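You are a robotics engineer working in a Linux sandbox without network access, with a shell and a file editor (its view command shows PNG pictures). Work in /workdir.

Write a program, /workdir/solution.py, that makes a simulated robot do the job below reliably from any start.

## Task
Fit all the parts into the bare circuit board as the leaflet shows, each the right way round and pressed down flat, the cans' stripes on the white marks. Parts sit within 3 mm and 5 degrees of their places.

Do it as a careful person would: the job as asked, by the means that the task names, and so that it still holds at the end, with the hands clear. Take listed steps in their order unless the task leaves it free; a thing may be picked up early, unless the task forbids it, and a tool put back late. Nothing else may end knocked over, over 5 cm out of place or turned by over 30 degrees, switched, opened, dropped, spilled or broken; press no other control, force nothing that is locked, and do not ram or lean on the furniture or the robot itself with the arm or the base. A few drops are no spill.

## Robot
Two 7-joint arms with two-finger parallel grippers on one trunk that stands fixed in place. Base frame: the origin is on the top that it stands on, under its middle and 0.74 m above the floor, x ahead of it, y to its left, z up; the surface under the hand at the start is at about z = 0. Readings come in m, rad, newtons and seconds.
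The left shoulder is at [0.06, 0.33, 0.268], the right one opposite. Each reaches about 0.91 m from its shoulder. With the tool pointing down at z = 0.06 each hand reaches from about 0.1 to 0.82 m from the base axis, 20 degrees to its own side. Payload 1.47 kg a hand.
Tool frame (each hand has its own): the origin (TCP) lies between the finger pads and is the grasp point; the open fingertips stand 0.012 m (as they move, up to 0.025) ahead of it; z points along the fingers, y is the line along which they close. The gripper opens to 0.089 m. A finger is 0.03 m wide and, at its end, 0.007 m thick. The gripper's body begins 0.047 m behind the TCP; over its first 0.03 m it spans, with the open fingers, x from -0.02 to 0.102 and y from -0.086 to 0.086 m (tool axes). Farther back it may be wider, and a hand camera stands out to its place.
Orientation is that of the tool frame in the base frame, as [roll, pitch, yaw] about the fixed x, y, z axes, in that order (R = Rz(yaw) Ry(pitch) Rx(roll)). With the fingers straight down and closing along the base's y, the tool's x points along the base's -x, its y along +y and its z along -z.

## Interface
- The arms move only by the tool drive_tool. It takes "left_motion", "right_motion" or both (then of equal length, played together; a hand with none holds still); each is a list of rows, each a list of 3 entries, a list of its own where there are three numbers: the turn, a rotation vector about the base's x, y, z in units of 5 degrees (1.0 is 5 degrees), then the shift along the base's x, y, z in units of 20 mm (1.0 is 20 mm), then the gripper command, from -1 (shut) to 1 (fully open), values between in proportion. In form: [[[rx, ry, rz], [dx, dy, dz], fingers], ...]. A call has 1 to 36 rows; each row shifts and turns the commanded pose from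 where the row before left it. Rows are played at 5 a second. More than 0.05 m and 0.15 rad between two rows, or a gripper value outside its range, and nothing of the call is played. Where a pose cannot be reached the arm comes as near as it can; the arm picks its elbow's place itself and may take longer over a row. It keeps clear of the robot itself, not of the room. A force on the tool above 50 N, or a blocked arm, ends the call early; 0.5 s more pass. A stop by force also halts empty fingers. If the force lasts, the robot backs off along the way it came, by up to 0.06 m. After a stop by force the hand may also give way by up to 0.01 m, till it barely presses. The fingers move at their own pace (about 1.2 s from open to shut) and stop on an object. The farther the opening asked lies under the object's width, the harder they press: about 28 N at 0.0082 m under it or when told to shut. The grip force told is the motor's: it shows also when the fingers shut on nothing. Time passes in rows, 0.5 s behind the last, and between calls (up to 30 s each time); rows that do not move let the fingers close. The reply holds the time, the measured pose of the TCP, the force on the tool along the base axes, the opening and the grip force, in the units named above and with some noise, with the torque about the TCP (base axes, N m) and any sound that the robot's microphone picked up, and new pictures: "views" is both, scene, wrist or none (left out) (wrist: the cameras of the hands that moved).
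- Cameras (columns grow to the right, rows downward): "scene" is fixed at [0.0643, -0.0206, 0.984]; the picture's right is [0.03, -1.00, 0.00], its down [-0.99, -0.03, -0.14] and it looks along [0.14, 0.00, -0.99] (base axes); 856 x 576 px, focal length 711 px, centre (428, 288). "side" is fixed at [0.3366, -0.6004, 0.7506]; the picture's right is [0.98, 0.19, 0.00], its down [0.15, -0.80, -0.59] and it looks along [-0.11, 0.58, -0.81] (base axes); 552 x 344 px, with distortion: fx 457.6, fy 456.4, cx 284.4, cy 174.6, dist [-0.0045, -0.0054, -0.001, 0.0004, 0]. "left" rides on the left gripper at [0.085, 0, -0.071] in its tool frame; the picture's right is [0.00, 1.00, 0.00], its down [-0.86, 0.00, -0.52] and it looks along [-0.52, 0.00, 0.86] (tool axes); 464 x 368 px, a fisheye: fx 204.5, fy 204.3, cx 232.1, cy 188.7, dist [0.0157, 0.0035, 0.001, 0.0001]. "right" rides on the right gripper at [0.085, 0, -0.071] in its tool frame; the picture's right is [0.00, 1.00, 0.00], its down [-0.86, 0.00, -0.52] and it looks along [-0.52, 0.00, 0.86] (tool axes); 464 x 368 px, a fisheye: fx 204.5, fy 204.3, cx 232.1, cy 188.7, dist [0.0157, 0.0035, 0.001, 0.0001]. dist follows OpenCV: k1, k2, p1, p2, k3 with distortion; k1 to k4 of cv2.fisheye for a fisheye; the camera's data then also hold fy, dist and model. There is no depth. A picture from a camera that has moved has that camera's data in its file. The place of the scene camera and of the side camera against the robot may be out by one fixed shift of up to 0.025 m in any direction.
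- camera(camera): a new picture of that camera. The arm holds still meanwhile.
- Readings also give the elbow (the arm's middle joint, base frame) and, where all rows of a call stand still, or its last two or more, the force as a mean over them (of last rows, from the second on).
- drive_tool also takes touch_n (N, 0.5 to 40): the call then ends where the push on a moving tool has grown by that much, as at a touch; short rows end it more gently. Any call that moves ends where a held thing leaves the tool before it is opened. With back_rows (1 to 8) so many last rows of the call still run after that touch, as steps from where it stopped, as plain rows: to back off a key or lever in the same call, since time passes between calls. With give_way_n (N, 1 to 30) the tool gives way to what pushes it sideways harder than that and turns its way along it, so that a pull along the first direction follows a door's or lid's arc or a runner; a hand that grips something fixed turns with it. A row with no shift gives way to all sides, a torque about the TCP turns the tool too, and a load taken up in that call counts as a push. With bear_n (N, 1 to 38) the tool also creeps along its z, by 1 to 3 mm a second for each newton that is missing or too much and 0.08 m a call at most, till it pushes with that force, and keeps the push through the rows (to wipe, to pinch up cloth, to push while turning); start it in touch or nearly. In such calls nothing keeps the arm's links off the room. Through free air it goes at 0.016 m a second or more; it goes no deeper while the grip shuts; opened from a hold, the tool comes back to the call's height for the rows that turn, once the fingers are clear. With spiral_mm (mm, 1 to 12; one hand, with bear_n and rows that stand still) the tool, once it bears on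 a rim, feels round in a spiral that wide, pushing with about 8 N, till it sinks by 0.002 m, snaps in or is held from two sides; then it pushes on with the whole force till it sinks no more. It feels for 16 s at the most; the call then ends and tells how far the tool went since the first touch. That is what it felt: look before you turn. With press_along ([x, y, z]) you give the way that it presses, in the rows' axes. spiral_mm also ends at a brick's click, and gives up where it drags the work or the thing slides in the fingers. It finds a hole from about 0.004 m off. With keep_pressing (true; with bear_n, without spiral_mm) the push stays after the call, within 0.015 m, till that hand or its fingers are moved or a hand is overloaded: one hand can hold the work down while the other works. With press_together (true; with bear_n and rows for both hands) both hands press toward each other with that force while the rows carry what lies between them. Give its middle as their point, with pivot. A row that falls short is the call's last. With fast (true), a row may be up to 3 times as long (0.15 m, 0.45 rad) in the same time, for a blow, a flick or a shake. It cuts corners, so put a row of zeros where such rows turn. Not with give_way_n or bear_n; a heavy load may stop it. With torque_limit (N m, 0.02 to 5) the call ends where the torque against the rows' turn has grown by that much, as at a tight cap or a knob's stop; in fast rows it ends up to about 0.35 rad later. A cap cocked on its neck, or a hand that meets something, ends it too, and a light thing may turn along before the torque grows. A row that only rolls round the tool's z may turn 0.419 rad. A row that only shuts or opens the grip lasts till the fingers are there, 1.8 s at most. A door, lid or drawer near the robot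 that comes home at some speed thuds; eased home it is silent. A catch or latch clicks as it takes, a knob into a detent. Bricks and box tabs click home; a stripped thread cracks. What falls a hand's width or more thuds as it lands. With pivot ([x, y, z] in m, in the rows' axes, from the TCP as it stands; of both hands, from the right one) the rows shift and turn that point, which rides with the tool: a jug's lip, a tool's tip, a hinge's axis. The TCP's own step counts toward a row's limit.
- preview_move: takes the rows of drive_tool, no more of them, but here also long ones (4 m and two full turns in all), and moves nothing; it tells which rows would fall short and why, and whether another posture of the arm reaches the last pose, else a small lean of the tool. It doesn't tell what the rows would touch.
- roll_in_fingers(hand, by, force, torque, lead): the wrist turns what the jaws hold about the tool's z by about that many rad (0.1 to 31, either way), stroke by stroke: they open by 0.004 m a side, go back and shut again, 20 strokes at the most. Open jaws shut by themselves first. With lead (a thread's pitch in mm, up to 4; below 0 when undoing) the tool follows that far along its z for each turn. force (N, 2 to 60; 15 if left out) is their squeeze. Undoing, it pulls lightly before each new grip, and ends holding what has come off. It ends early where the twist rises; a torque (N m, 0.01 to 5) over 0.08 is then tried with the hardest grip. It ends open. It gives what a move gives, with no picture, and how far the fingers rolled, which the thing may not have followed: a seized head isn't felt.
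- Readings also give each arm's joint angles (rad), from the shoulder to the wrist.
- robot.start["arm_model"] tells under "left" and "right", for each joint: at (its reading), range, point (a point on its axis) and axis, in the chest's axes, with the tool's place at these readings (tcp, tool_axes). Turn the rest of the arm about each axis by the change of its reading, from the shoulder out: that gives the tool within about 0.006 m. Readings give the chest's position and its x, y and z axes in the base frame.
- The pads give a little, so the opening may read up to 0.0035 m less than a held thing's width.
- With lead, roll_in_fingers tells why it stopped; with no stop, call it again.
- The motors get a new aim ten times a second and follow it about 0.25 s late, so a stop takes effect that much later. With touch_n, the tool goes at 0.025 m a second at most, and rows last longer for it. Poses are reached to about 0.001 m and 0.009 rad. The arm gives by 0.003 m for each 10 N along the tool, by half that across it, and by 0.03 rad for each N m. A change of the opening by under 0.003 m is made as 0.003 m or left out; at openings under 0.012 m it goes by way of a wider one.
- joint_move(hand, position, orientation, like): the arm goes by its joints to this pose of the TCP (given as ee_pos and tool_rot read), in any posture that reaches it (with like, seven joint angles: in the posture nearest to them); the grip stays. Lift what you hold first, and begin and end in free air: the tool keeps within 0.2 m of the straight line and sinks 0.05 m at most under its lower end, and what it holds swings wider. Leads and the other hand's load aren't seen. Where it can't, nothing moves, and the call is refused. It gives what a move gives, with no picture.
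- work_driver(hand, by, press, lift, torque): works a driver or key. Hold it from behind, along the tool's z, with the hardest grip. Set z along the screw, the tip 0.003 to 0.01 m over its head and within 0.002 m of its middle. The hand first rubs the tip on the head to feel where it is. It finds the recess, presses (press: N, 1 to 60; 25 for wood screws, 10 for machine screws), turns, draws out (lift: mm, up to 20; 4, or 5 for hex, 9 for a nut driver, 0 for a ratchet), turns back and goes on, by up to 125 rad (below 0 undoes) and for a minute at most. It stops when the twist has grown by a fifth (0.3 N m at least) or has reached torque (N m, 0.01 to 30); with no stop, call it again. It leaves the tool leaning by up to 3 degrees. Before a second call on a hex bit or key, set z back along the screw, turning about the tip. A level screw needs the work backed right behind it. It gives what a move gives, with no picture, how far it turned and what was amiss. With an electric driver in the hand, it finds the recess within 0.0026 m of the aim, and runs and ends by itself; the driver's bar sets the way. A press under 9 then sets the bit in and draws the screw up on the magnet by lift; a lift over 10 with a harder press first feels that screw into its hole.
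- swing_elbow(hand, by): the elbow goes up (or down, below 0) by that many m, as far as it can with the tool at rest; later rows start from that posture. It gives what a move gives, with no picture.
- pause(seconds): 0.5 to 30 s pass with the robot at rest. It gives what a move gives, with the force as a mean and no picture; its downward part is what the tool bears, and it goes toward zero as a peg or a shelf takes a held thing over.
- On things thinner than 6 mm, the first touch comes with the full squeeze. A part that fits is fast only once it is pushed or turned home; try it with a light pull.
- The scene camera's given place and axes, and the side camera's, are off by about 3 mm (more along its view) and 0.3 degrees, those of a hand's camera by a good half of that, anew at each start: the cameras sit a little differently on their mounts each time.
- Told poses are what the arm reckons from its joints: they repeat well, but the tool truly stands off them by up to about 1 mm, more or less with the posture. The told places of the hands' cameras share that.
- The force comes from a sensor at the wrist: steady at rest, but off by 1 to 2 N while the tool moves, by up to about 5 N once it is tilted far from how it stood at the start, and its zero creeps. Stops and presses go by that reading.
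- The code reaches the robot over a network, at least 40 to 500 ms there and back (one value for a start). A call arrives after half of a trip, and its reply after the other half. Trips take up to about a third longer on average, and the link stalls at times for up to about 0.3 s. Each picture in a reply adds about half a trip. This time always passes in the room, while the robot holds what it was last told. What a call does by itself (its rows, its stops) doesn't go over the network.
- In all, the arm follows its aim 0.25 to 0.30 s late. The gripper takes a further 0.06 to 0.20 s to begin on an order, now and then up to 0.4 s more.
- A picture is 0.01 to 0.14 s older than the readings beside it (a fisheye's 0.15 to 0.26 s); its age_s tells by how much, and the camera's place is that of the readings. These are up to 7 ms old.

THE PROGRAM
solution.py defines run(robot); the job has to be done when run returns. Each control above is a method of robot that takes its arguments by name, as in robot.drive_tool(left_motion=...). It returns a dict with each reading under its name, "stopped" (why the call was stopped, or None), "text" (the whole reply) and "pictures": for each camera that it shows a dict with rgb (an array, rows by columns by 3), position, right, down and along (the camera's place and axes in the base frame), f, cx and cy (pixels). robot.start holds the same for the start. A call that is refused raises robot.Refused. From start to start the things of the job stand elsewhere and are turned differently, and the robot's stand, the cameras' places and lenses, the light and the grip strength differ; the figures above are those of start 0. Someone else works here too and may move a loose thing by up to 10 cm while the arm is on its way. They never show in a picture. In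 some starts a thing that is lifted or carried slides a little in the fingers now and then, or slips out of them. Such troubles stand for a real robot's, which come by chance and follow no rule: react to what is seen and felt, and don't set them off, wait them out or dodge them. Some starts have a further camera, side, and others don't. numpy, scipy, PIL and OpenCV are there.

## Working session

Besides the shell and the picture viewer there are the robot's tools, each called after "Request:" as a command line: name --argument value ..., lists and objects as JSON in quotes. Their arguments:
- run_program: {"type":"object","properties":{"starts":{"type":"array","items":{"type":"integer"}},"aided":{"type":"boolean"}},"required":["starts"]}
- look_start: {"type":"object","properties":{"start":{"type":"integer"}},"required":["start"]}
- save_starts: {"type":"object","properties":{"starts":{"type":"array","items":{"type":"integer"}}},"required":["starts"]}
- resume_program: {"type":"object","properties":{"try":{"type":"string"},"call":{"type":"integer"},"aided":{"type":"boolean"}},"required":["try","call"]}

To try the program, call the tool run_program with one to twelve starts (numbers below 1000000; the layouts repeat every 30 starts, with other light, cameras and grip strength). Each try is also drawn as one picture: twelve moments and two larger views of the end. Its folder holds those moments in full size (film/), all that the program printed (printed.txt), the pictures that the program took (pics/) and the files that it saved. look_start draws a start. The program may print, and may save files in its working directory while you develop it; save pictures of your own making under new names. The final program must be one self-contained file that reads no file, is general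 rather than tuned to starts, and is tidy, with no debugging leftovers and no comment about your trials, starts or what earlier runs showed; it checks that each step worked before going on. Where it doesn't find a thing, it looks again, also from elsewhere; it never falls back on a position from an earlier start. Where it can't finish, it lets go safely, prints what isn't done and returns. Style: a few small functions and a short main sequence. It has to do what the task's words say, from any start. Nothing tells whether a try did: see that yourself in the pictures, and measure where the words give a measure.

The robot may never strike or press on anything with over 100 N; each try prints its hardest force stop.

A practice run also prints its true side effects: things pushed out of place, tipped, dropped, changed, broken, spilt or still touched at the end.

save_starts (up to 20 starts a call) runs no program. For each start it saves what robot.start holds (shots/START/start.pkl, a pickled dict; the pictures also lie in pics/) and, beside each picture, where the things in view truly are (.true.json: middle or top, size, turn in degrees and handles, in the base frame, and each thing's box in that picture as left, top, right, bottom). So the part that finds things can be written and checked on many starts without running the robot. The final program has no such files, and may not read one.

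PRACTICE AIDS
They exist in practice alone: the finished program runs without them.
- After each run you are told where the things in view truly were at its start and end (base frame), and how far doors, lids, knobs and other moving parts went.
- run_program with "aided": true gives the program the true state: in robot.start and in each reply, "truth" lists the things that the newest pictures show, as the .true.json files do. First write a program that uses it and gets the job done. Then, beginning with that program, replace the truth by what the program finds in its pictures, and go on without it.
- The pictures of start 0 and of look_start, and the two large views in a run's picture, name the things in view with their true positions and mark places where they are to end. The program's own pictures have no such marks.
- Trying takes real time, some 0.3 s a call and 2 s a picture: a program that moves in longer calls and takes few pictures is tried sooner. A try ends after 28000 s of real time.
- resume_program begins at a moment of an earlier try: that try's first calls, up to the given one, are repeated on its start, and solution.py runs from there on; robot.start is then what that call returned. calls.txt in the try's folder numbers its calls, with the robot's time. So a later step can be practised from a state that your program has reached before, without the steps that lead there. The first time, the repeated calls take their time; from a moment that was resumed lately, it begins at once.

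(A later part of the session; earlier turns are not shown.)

```bash
cd /workdir && md5sum solution.py && ls runs/044_start43 runs/044_start43/film && ls runs/044_start46/pics | wc -l
```

```text
75b9472230cc7035a1f04378a4930929  solution.py
runs/044_start43:
calls.txt
film
film.png
pics
printed.txt
solution.py

runs/044_start43/film:
00_0s.png
01_40s.png
02_77s.png
03_116s.png
04_172s.png
05_243s.png
06_302s.png
07_429s.png
08_593s.png
09_737s.png
10_862s.png
11_973s.png
686
```

View /workdir/runs/044_start46/film.png

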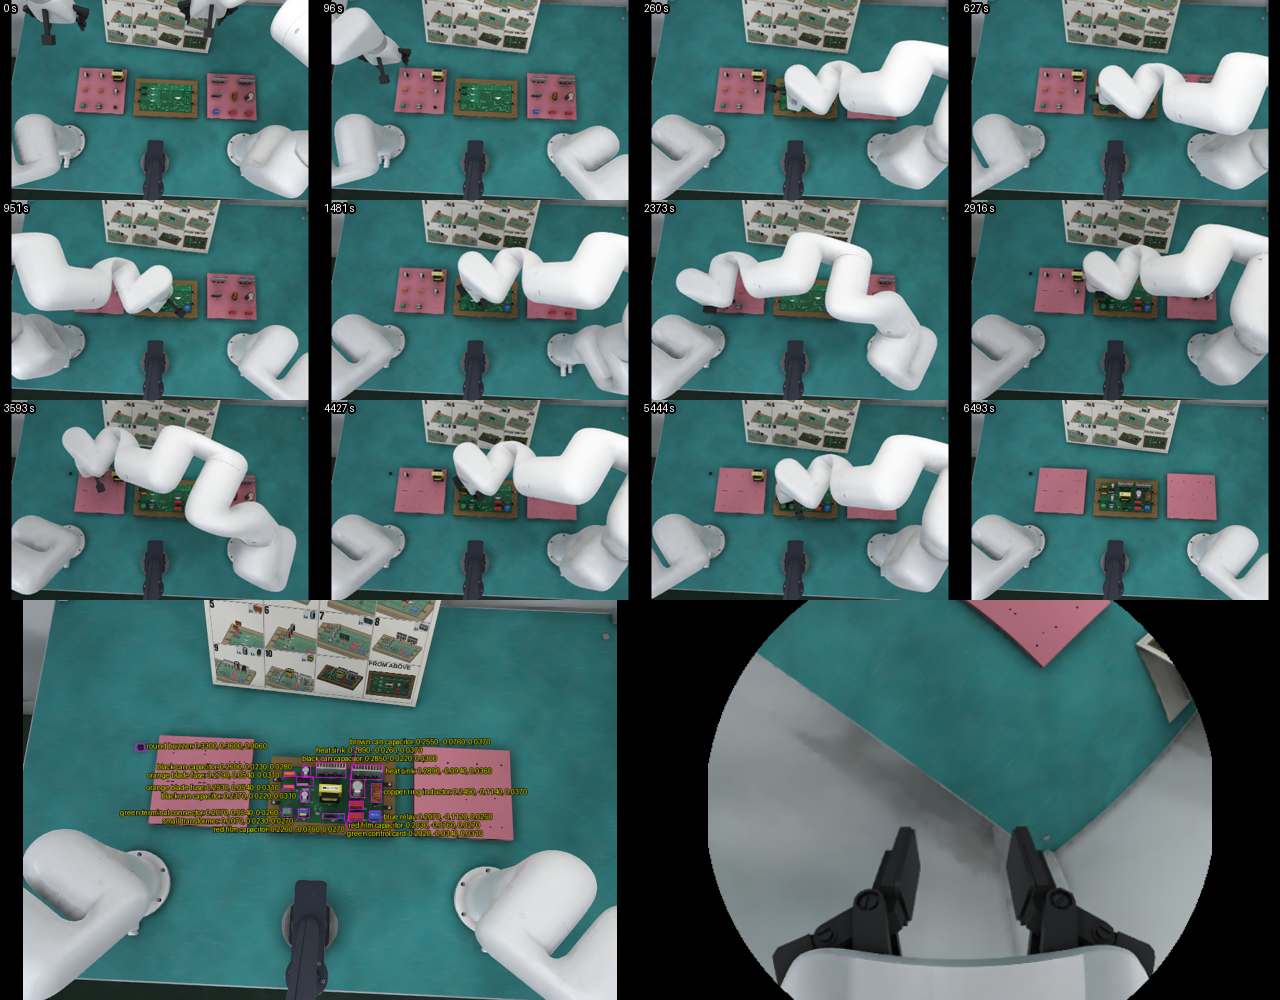

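```bash
cd /workdir && cp solution.py dev/solution_044.py && python3 - <<'E'
import glob,cv2,numpy as np
ims=[]
for s in range(43,55):
    f=sorted(glob.glob(f'runs/044_start{s}/film/11_*.png'))[0]
    im=cv2.imread(f); 
    if s==43: print(im.shape)
    # find board by brown holder
    hsv=cv2.cvtColor(im,cv2.COLOR_BGR2HSV)
    m=((hsv[...,0]>8)&(hsv[...,0]<28)&(hsv[...,1]>90)).astype(np.uint8)
    H,W=m.shape
    m[:int(H*.38)]=0; m[int(H*.7):]=0
    ys,xs=np.nonzero(m); cx,cy=int(np.median(xs)),int(np.median(ys))
    w,h=int(W*.125),int(W*.08)
    c=cv2.resize(im[cy-h:cy+h,cx-w:cx+w],(600,384),interpolation=cv2.INTER_CUBIC)
    cv2.putText(c,str(s),(5,25),0,.9,(255,255,255),2)
    ims.append(c)
cv2.imwrite('v/end044.png',np.vstack([np.hstack(ims[i:i+3]) for i in range(0,12,3)]))
E
head -c 1500 runs/044_start46/calls.txt; wc -l runs/044_start46/calls.txt; wc -l src/*.py
```

```text
(400, 640, 3)
1 3.0 s drive_tool
2 5.7 s drive_tool
3 6.9 s drive_tool
4 7.0 s camera
5 8.7 s drive_tool
6 9.9 s drive_tool
7 10.1 s camera
8 12.0 s drive_tool
9 13.2 s drive_tool
10 13.3 s camera
11 14.6 s drive_tool
12 15.9 s drive_tool
13 16.0 s camera
14 17.6 s drive_tool
15 18.9 s drive_tool
16 19.0 s camera
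17 22.1 s drive_tool
18 23.3 s drive_tool
19 23.4 s camera
20 26.6 s drive_tool
21 27.8 s drive_tool
22 27.9 s camera
23 28.7 s preview_move
24 36.5 s drive_tool
25 37.7 s drive_tool
26 37.9 s camera
27 38.0 s preview_move
28 40.3 s drive_tool
29 41.5 s drive_tool
30 41.6 s camera
31 41.8 s preview_move
32 44.4 s drive_tool
33 45.7 s drive_tool
34 45.8 s camera
35 46.0 s preview_move
36 48.8 s drive_tool
37 50.1 s drive_tool
38 50.2 s camera
39 54.1 s drive_tool
40 54.9 s drive_tool
41 56.2 s joint_move
42 60.7 s drive_tool
43 61.9 s drive_tool
44 62.0 s camera
45 63.8 s drive_tool
46 65.0 s drive_tool
47 65.1 s camera
48 67.0 s drive_tool
49 68.3 s drive_tool
50 68.4 s camera
51 69.8 s drive_tool
52 71.0 s drive_tool
53 71.1 s camera
54 72.6 s drive_tool
55 73.9 s drive_tool
56 74.0 s camera
57 77.1 s drive_tool
58 78.3 s drive_tool
59 78.5 s camera
60 81.6 s drive_tool
61 82.8 s drive_tool
62 82.9 s camera
63 83.6 s preview_move
64 91.2 s drive_tool
65 92.5 s drive_tool
66 92.6 s camera
67 92.7 s preview_move
68 95.0 s drive_tool
69 96.2 s drive_tool
70 96.3 s camera
71 96.5 s preview_move
72 99.2 s drive_tool
73 100.4 s drive_tool
74 100.5 s camera
75 100.7 s preview_move
76 104205 runs/044_start46/calls.txt
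  258 src/a_kit.py
  213 src/b_view.py
   92 src/c_board.py
  175 src/d_find.py
  216 src/e_hand.py
   98 src/f_bench.py
  120 src/g_grip.py
  153 src/h_insert.py
  199 src/i_fallen.py
   62 src/j_job.py
 1586 total
```

View /workdir/v/end044.png

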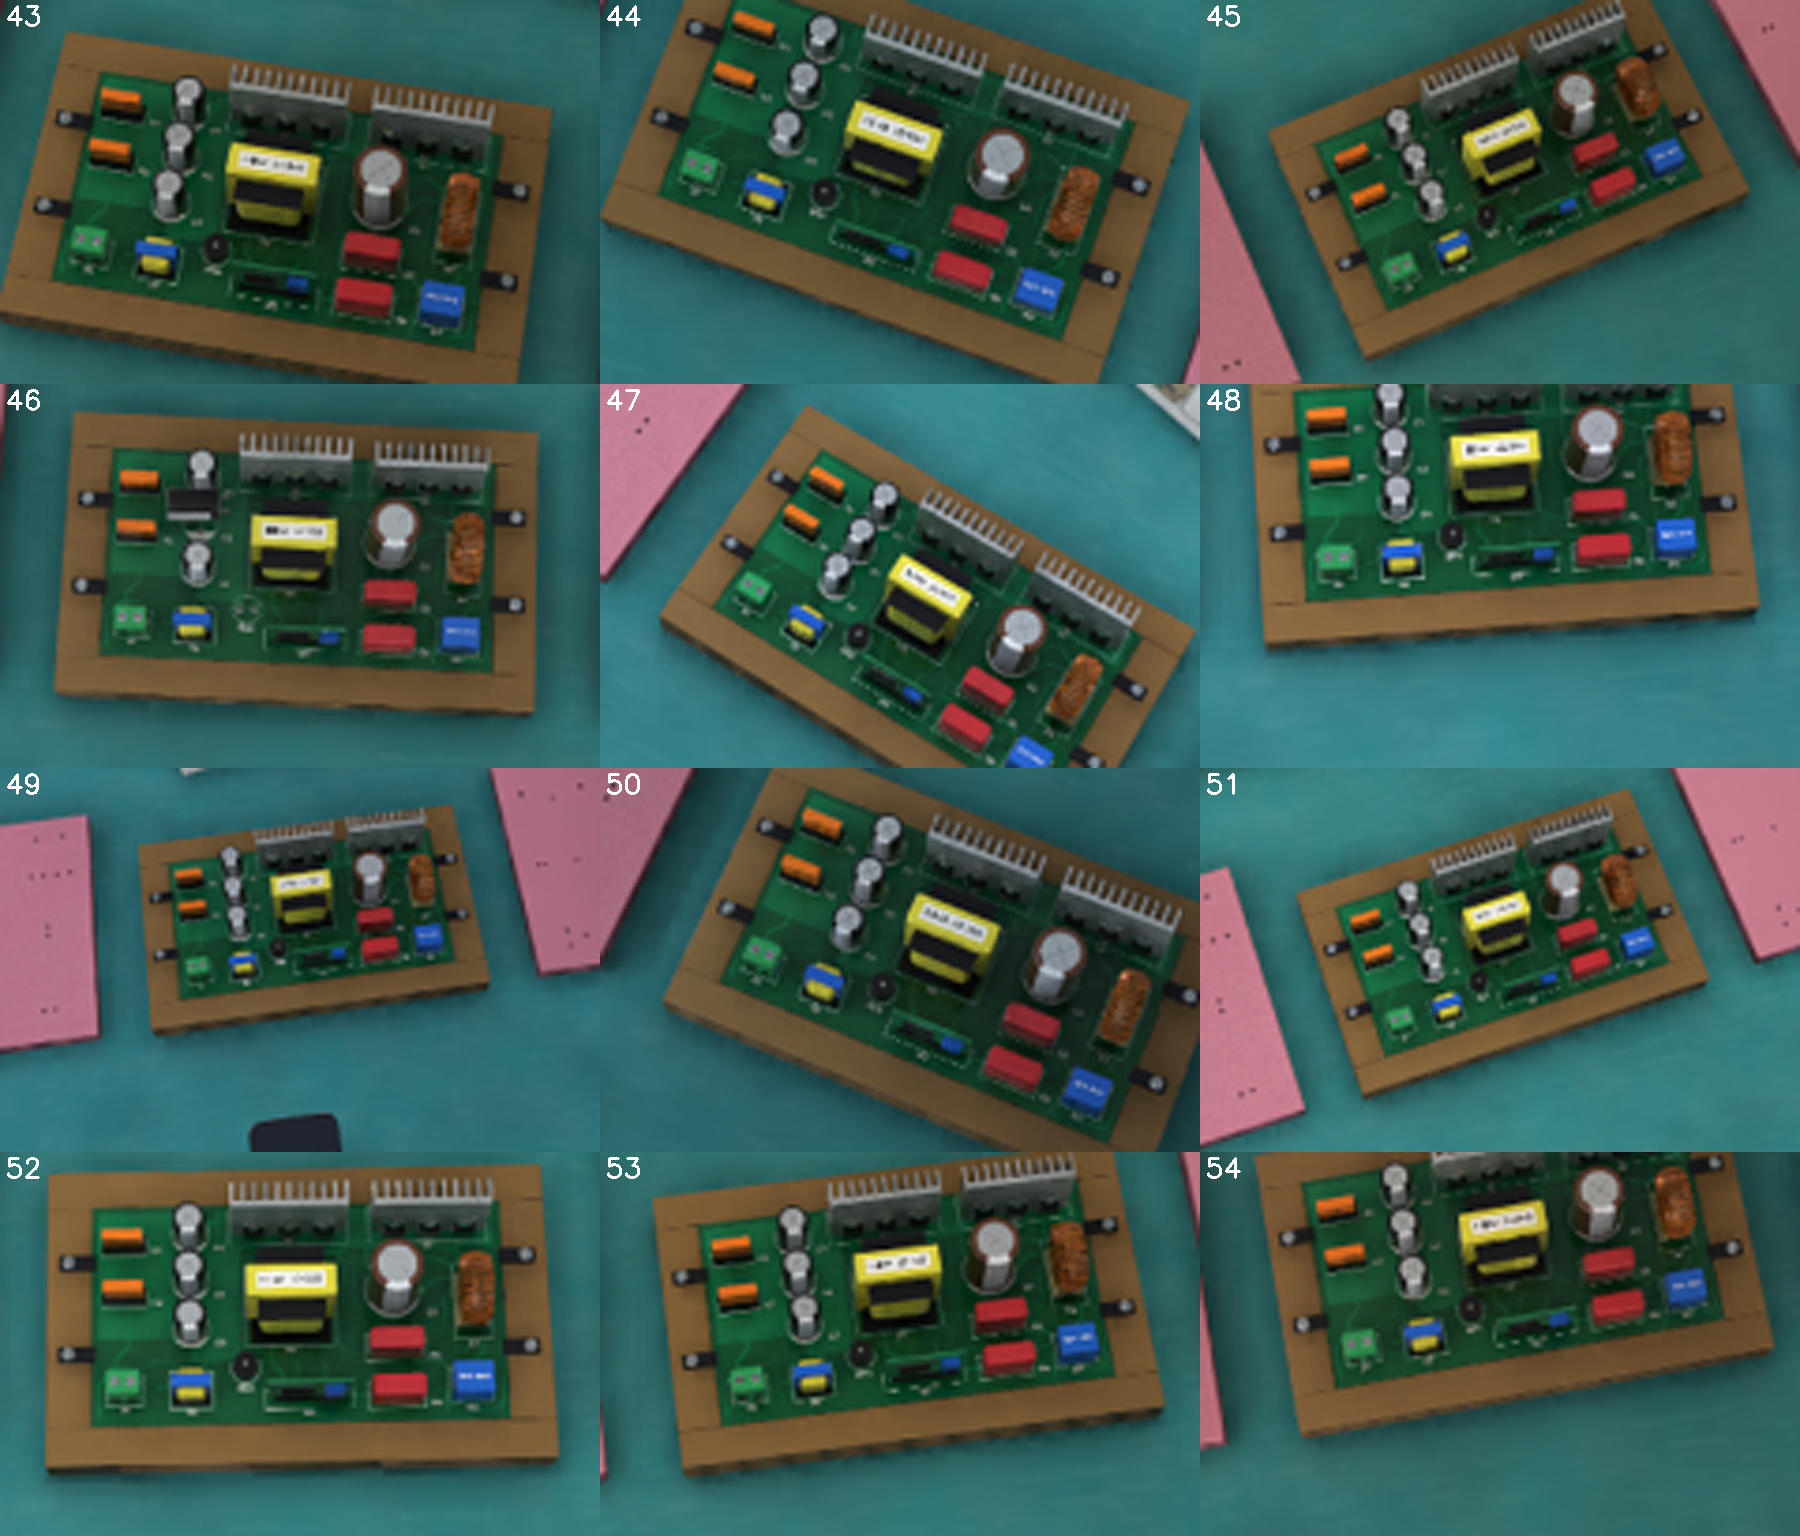

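```bash
cd /workdir && cat src/h_insert.py src/j_job.py src/e_hand.py
```

```text
# ---------------------------------------------------------------- inserting

FIRMEST = 39  # newtons


def press(hand, goal, unloaded, hardest, deepest):
    """Push down toward a pose in short steps that lean against the arm's give, until the part snaps home,
    the force passes a limit or the tool gets too deep."""
    inward = unit(SHOULDERS[hand.side] - goal[:2, 3])
    while not hand.snapped and hand.aim[2, 3] > goal[2, 3] - 0.04:
        force, miss = hand.force - unloaded, (goal - hand.tool)[:3, 3]
        if np.linalg.norm(force) > hardest or miss[2] > deepest:
            return
        step = np.r_[0.6 * miss[:2], -2.3 * MM, 0, 0, 0]
        if force[2] > 2:
            step += np.r_[(0.12 * force[:2] + 0.46 * inward) * MM, 0, 0.7 * turn_between(hand.tool, goal)]
        if hand.drive([nudged(hand.aim, step)])["stopped"]:
            return


def caught(hand, unloaded):
    """Whether the held part's pins are in holes: a part that only stands on them slides aside when nudged."""
    start, relief = hand.tool, 0.3 * MM * max((hand.force - unloaded)[2] - 2, 0)
    light = pose(np.r_[start[:2, 3], hand.aim[2, 3] + relief], hand.aim[:3, :3])
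    hand.drive([light, light, light @ pose(5 * MM * Y)])
    moved, resistance = (inverse(start) @ hand.tool)[1, 3], (unloaded - hand.force) @ start[:3, 1]
    hand.drive([light])
    return resistance > 0.5 + 1.3 * moved / MM


def approach(hand, goal):
    """Bring the held part down until its pins are a little over their holes, even if it has slid in the fingers.
    The force on the free hand is returned."""
    hand.travel(pose(0.03 * Z) @ goal)
    unloaded = hand.force
    if hand.drive([pose(14 * MM * Z) @ goal], pace=3 * MM, touch_n=5)["stopped"]:
        hand.drive([pose(7 * MM * Z) @ hand.tool])
    return unloaded


def deepest(hand):
    """How far under its goal the hand may get, as the part slides in it, before the fingertips land."""
    return np.clip(carried(inverse(hand.grip.held), fingertip(hand.grip.width) * Z)[2] - 2.5 * MM, 0, 3 * MM)


def catches(hand, aims):
    """Try the held part's pins in their holes, each time where those are likeliest after all misses so far.
    Each aim is a pose of the tool and its odds. Whenever the pins catch, the pose and the free force are yielded."""
    shifts = level_grid(0, 4 * MM, 0.25 * MM)
    odds = np.multiply.outer([weight for _, weight in aims], (1 + ((shifts / MM) ** 2).sum(-1) / 2) ** -2.5)
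    for attempt in range(25 + 5 * len(aims)):
        number, *cell = np.unravel_index(gaussian_filter(odds, (0, 2, 2)).argmax(), odds.shape)
        goal = pose(shifts[tuple(cell)]) @ aims[number][0]
        if attempt == 0 or degrees_between(hand.aim, goal) > 60:
            unloaded = approach(hand, goal)
        else:
            hand.move(pose((hand.aim - goal)[2, 3] * Z) @ goal)
        hand.snapped = False
        press(hand, goal, unloaded, 6, deepest(hand))
        tried = (hand.tool - aims[number][0])[:3, 3]
        away, sank = np.linalg.norm((shifts - tried)[..., :2], axis=-1) / MM, tried[2] < 0.3 * PIN
        if hand.snapped or sank or caught(hand, unloaded):
            yield pose(np.r_[hand.tool[:2, 3], goal[2, 3]], goal[:3, :3]), unloaded
            odds[number] *= 0.05 + 0.5 * np.exp(-(away / 1.8) ** 2)
        odds[number] *= 1 - 0.8 * np.exp(-(away / 0.8) ** 4)
        hand.drive([pose(7 * MM * Z) @ hand.tool], pace=5 * MM)
        if sank and attempt > 1:
            raise Trouble("no pins were felt under the part")
    raise Trouble("the pins did not find their holes")


def aims_at(bench, hand, place, turns):
    """The tool's poses that put the held part at a place, turned by each of some angles, with the odds of each;
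    only those within reach, and with room for the fingers where a part has rolled in them."""
    tools = {angle: place @ pose(axes=turn(Z, angle)) @ inverse(hand.grip.held) for angle in turns}
    return [(tool, turns[angle]) for angle, tool in tools.items()
            if (not hand.grip.kind.rolls or clearance(tool, hand.grip.width, bench.obstacles(hand), 0) > -0.5 * MM)
            and (angle != 180 or hand.can_reach(tool))]


def push_home(hand, site):
    """Press on the top of a part whose pins are in their holes, with the shut fingers.
    Tell whether it snapped home or is as low as if it had."""
    top = hand.board @ seat(site) @ pose(site.kind.high[2] * Z)
    goal = backed(pose(top[:3, 3], hand.aim[:3, :3]), fingertip(0))
    hand.open(0)
    hand.travel(backed(goal, 2 * PIN))
    hand.snapped = False
    press(hand, goal, hand.force, FIRMEST, 4 * MM)
    height = hand.tool[2, 3] - goal[2, 3]
    hand.drive([raised(hand.aim)])
    return hand.snapped or -3.5 * MM < height < 0


def put_back(bench, hand, site):
    """Stand the held can in its holes in the mat again, to be gripped anew."""
    aims = site in bench.homes and aims_at(bench, hand, bench.homes[site], {0: 1, -8: 0.1, 8: 0.1})
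    if aims:
        next(catches(hand, aims))
        bench.loose[site] = bench.homes[site]
        let_go(hand)


def check_roll(hand, site):
    """Over the site, see by its stripe how far a can has rolled in the fingers; False if the stripe can't show."""
    if site.kind not in STRIPED or hand.grip.held[0, 1] > -0.9:
        return False
    hand.travel(pose(0.03 * Z) @ hand.board @ seat(site) @ inverse(hand.grip.held))
    view = hand.look()
    frame = roll_of_can(site.kind, hand.tool @ hand.grip.held, view)
    roll = np.degrees(turn_between(hand.grip.held, inverse(hand.tool) @ frame)[2])
    hand.grip = hand.grip._replace(held=pose(axes=turn(Z, roll)) @ hand.grip.held)
    return True


def likely_turns(hand, site, fallen):
    """The angles by which the held part may be turned from what is thought, with their odds."""
    if check_roll(hand, site):
        return {0: 1, -8: 0.05, 8: 0.05}
    if site.kind is BUZZER and fallen:
        return {angle: 1 / (1 + abs(angle) / 12) for angle in range(-84, 96, 12)}
    if site.kind.rolls:
        return {0: 1, -12: 0.08, 12: 0.08, -24: 0.06, 24: 0.06}
    return {0: 1, 180: 0.5} if fallen and site.kind in KEYED else {0: 1}


def sinks(hand, goal, unloaded, firmness):
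    """Press the held part on and tell whether its pins went in. One that only seemed caught, or is the wrong way
    round, doesn't begin to sink under a moderate force, and is pressed no harder."""
    sunk = max(hand.tool[2, 3] - 0.8 * MM, goal[2, 3] + 3 * MM)
    press(hand, goal, unloaded, firmness, deepest(hand))
    if hand.tool[2, 3] < sunk:
        press(hand, goal, unloaded, FIRMEST, deepest(hand))
    return hand.snapped or (hand.tool[2, 3] < sunk and caught(hand, unloaded))


def insert(bench, hand, site, fallen):
    """Seat the held part and let go of it."""
    aims = aims_at(bench, hand, hand.board @ seat(site), likely_turns(hand, site, fallen))
    if not any(odds == 1 for _, odds in aims):
        put_back(bench, hand, site)
        raise Trouble("the fingers have no room with the part as it sits in them")
    for count, (goal, unloaded) in enumerate(catches(hand, aims)):
        if sinks(hand, goal, unloaded, (15 if site.kind in (BUZZER, BLACK_CAN) else 21) + min(2 * count, 8)):
            break
    hand.drive([hand.tool], pace=4 * MM)
    let_go(hand)
    if not hand.snapped:
        push_home(hand, site)
    if not hand.snapped:
        raise Trouble("the part was not heard to go home")


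# ---------------------------------------------------------------- the job

def free_hands(bench):
    """Draw both hands back, and lay down a part that one of them still holds."""
    for hand in bench.hands:
        if not hand.grip and hand.tool[2, 3] < HUB[2] - 0.01:
            hand.drive([raised(hand.aim)])
    for hand in bench.hands:
        if hand.grip:
            lay_down(bench, hand)


def clear_away(bench):
    """Let go safely of what is still held, and park both hands."""
    for hand in sorted(bench.hands, key=lambda hand: bool(hand.grip)):
        if hand.grip:
            hand.drive([pose(-hand.aim[2, 3] * Z) @ hand.aim], pace=3 * MM, touch_n=5)
            let_go(hand)
        hand.park()


def fit(bench, site):
    """Fetch a site's part from its mat, or from wherever it has got to, and seat it."""
    if site in bench.loose:
        insert(bench, take_standing(bench, site), site, fallen=False)
    else:
        hand, frame = search(bench, site.kind)
        in_place = is_near(frame, hand.board @ seat(site), 3 * MM, 8)
        if not (in_place and push_home(hand, site)):
            insert(bench, take_lying(bench, site, hand, frame), site, fallen=True)
    bench.seated.append(site)


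def persist(bench, title, tries, step, *arguments):
    """Do a step, afresh after each trouble, and tell whether it was done."""
    vain_searches = 0
    for attempt in range(tries):
        try:
            free_hands(bench)
            if attempt % 3 == 2:
                clear_away(bench)
            step(bench, *arguments)
            return True
        except (Trouble, ValueError, bench.hands[0].robot.Refused) as trouble:
            print(f"{title}: {trouble}")
            vain_searches += isinstance(trouble, Missing)
            if vain_searches == 3:
                break
    return False


def run(robot):
    bench = Bench(robot)
    if persist(bench, "survey", 3, survey):
        for site in LEAFLET:
            bench.left_at = None
            persist(bench, f"{site.kind.name} {site.name}", 15, fit, site)
    persist(bench, "clearing away", 2, clear_away)
    missing = [f"{site.kind.name} {site.name}" for site in LEAFLET if site not in bench.seated]
    print("Not fitted: " + ", ".join(missing) if missing else "All parts are fitted.")


# ---------------------------------------------------------------- the hands

DOWN = turn(Y, 180)
WIDEST = 89 * MM
PARKED = [0.6, -0.9, -0.87, 2.2, -0.64, 1.6, -2.35]  # joint angles that turn a shoulder out of the other arm's way
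EASY = (35, 300)  # the headings that leave the wrist some room to turn either way
Grip = namedtuple("Grip", "kind held width")  # held: the part's pose in the tool's frame


class Trouble(Exception):
    """A step did not go as planned."""


class Astray(Trouble):
    """A hand did not get where it was sent."""


class Missing(Trouble):
    """A part was found nowhere on the bench."""


def pointing_down(place, yaw=0, pitch=0):
    return pose(place, turn(Z, yaw) @ turn(Y, pitch) @ DOWN)


def backed(tool, distance):
    return tool @ pose(-distance * Z)


def yaw_of(tool):
    _, _, z, w = Rotation.from_matrix(tool[:3, :3] @ DOWN.T).as_quat()
    return np.degrees(2 * np.arctan2(z, w))


def raised(tool):
    """The tool drawn back along its fingers to the height at which it travels."""
    return backed(tool, max(HUB[2] - tool[2, 3], 0) / max(-tool[2, 2], 0.5))


def fingertip(opening):
    """How far the fingertips stand ahead of the tool's origin."""
    return np.interp(opening / MM, [30, 45, 60, 89], [25, 23.7, 21, 12.5]) * MM


def fingers(opening, stroke=0):
    """The fingers' pads, shanks and links in the tool's frame, with the room they need to open by a stroke."""
    tip, half = fingertip(opening) / MM, opening / MM / 2
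    return [box(None, width, (side * half, side * (half + thick + stroke / MM / 2))[::side], (tip - back, tip - front))
            for side in (1, -1)
            for width, thick, front, back in ((30, 7, 0, 38), (19, 13, 6.5, 38), (22, 19, 38, 50), (26, 36, 50, 70))]


class Hand:
    """One arm: its readings, the pose it was last sent to, its camera's mount, and the board as it sees it."""

    def __init__(self, robot, name, side):
        self.robot, self.name, self.side = robot, name, side
        self.board, self.grip, self.asked, self.snapped = None, None, WIDEST, False
        self.rest = pointing_down([0.33, 0.55 * side, 0.30], 50 * side)
        self.read(robot.start)
        self.aim = self.tool
        self.mount = inverse(self.tool) @ told_pose(robot.start["pictures"][name])

    def read(self, reply):
        axes = Rotation.from_euler("xyz", reply[self.name + "_tool_rot"]).as_matrix()
        self.tool = pose(reply[self.name + "_ee_pos"], axes)
        self.force, self.opening = np.array(reply[self.name + "_contact_force"]), reply[self.name + "_opening"]
        self.joints = np.array(reply[self.name + "_joint angles"])
        self.snapped |= "snap" in reply.get("text", "")

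    def rows(self, goals, pace, turning):
        rows, fingers_at = [], float(np.clip(2 * self.asked / WIDEST - 1, -1, 1))
        for start, goal in zip([self.aim, *goals], goals):
            shift, angle = goal[:3, 3] - start[:3, 3], np.degrees(turn_between(start, goal))
            count = int(max(np.linalg.norm(shift) / pace, np.linalg.norm(angle) / turning)) + 1
            rows += [[(angle / 5 / count).tolist(), (shift / 0.02 / count).tolist(), fingers_at]] * count
        return rows

    def drive(self, goals, pace=40 * MM, **options):
        """Go through some poses; the reply is returned. A part that leaves the fingers is a trouble."""
        rows = self.rows(goals, pace, 8)
        for first in range(0, len(rows), 36):
            reply = self.robot.drive_tool(**{self.name + "_motion": rows[first:first + 36]}, **options)
            cut_short = reply["stopped"] or "out of reach" in reply["text"]
            if cut_short:
                break
        self.read(reply)
        self.aim = self.tool if cut_short else goals[-1]
        if self.grip and self.opening < max(self.grip.width - 5 * MM, 1 * MM):
            self.grip = None
            raise Trouble("the part slipped out of the fingers")
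        return reply

    def move(self, *goals, pace=40 * MM, **options):
        """Go through some poses in free air, and check the arrival."""
        self.drive(goals, pace, **options)
        if np.linalg.norm((self.aim - self.tool)[:3, 3]) > 2 * MM:
            self.drive([self.aim] * 3)
        give = (0.7 + 0.4 * max(np.linalg.norm(self.force) - 3, 0)) * MM  # by how much the aim can differ from the tool
        shift, angle = (self.aim - self.tool)[:3, 3], turn_between(self.tool, self.aim)
        self.aim = nudged(self.tool, np.r_[shift.clip(-give, give), angle.clip(-0.006, 0.006)])
        if not is_near(self.tool, goals[-1], 5 * MM, 3.5):
            raise Astray(f"the {self.name} hand did not get where it was sent")

    def bearing(self, place):
        """The direction of a place from the shoulder, in degrees toward the arm's own side."""
        out = place[:2] - SHOULDERS[self.side]
        return self.side * np.degrees(np.arctan2(out[1], out[0]))

    def heading(self, tool):
        """The tool's yaw from the arm's own direction, in degrees along the range that the wrist can turn."""
        return (self.side * yaw_of(tool) - self.bearing(tool[:3, 3]) + 15) % 360 - 15

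    def headed(self, place, heading):
        return pointing_down(place, self.side * (heading + self.bearing(place)))

    def route(self, goal, hub=HUB):
        """Up, across with the fingers down, and down; a large turn is made at a hub, the way the wrist allows."""
        start = self.aim
        first, last = (self.heading(tool) + self.bearing(tool[:3, 3]) - self.bearing(hub) for tool in (start, goal))
        turning = [self.headed(hub, heading) for heading in np.linspace(first, last, 4).clip(*EASY)]
        leave, arrive = (pointing_down(raised(tool)[:3, 3], yaw_of(tool)) for tool in (start, goal))
        return [raised(start), leave, *(turning if abs(last - first) > 100 else []), arrive, raised(goal), goal]

    def swing_to(self, tool, joints):
        """Rise, and go by the joints to a high pose, in the posture nearest to some angles."""
        self.drive([pose(max(0.24 - self.tool[2, 3], 0) * Z) @ self.tool])
        place, angles = tool[:3, 3].tolist(), Rotation.from_matrix(tool[:3, :3]).as_euler("xyz").tolist()
        try:
            reply = self.robot.joint_move(hand=self.name, position=place, orientation=angles, like=joints)
        except self.robot.Refused as refusal:
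            raise Astray(f"the {self.name} arm could not change its posture") from refusal
        self.read(reply)
        self.aim = self.tool

    def raise_elbow(self, goal):
        """Take a posture with the elbow up, as far toward a goal as the arm finds a way."""
        out, heading = goal[:2, 3] - SHOULDERS[self.side], np.clip(self.heading(goal), *EASY)
        for reach in (0.55, 0.49, 0.4):
            place = np.r_[goal[:2, 3] - max(np.linalg.norm(out) - reach, 0) * unit(out), 0.24]
            joints = np.radians([-11 - self.bearing(place), 0, 0, 130, 0, 60, heading - 175])
            with contextlib.suppress(Astray):
                self.swing_to(self.headed(place, heading), joints.tolist())
                return

    def travel(self, goal):
        """Go to a far pose; where a joint comes to its end on the way, start anew with the elbow up."""
        try:
            self.move(*self.route(goal))
        except Astray:
            if np.abs(self.joints[::2]).max() < 3:
                raise
            self.raise_elbow(goal)
            self.move(*self.route(goal))

    def roll_to(self, goal):
        """Go to a pose close by, rolling about the tool's axis the way the wrist allows."""
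        roll = self.side * (self.heading(self.aim) - self.heading(goal))
        self.move(*(self.aim @ pose(axes=turn(Z, roll * part)) for part in (1 / 3, 2 / 3)), goal)

    def park(self):
        """Go out of the other arm's way."""
        if np.linalg.norm((self.tool - self.rest)[:3, 3]) > 0.02:
            with contextlib.suppress(Astray):
                self.move(*self.route(self.rest, np.array([0.30, 0.17 * self.side, 0.27])))
            if np.abs(self.joints - PARKED).max() > 0.35:
                self.swing_to(self.rest, PARKED)

    def strain(self, tool):
        """How awkward a pose is: with the arm folded or stretched, the gripper near a foot, or the wrist wound up."""
        out, wrist = np.linalg.norm(carried(tool, [0 * Z, -0.3 * Z])[:, :2] - SHOULDERS[self.side], axis=1)
        folded = 3 * max(0.25 - out, 0) + 15 * np.linalg.norm(tool[:2, 2]) * max(0.3 - wrist, 0)
        outline = carried(tool, [(0.1, 0, -0.07), (0, 0.086, -0.07), (0, -0.086, -0.07)])[:, None, :2]
        camera, *sides = np.linalg.norm(outline - FEET, axis=-1).min(1)
        crowded = 5 * max(0.13 - camera, 0) + 20 * max(0.1 - min(camera, *sides), 0)
        wound = not EASY[0] - 10 < self.heading(tool) < EASY[1] + 10
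        return folded + max(out - 0.62, 0) + crowded + 0.15 * wound

    def can_reach(self, goal):
        try:
            rows = self.rows(self.route(goal), 1, 179)
            text = self.robot.preview_move(**{self.name + "_motion": rows})["text"]
        except self.robot.Refused:
            return False
        return "every row is in reach" in text or ("joint 1" in text and "another posture" in text)

    def open(self, width):
        self.grip, self.asked = None, width
        self.drive([self.aim])

    def close_on(self, frame, grip, flat=False):
        """Go in over a part at a pose, feeling for what may be in the way, and close the fingers on it.
        For a flat part they go on till they touch the ground."""
        tool = frame @ inverse(grip.held)
        self.move(backed(tool, 8 * MM), pace=10 * MM, touch_n=8)
        if flat:
            self.drive([backed(tool, -4 * MM)], pace=1.2 * MM, touch_n=3)
        else:
            self.move(tool, pace=2 * MM, touch_n=5)
        self.open(0)
        if abs(self.opening - grip.width) > 4 * MM:
            self.open(min(max(self.opening, grip.width) + 8 * MM, WIDEST))
            raise Trouble("the fingers did not close on the part as planned")
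        short = carried(inverse(self.tool), tool[:3, 3]) * [1, 0, 1]
        self.grip = Grip(grip.kind, pose(short) @ grip.held, self.opening)

    def fingers(self):
        return [(solid, self.tool) for solid in fingers(max(self.opening, 0))]

    def look(self):
        """A picture of the hand's camera once the arm has settled, without the fingers."""
        self.drive([self.aim] * 3)
        picture = self.robot.camera(camera=self.name)["pictures"][self.name]
        return View(picture, self.tool, self.mount).without(self.fingers())
```

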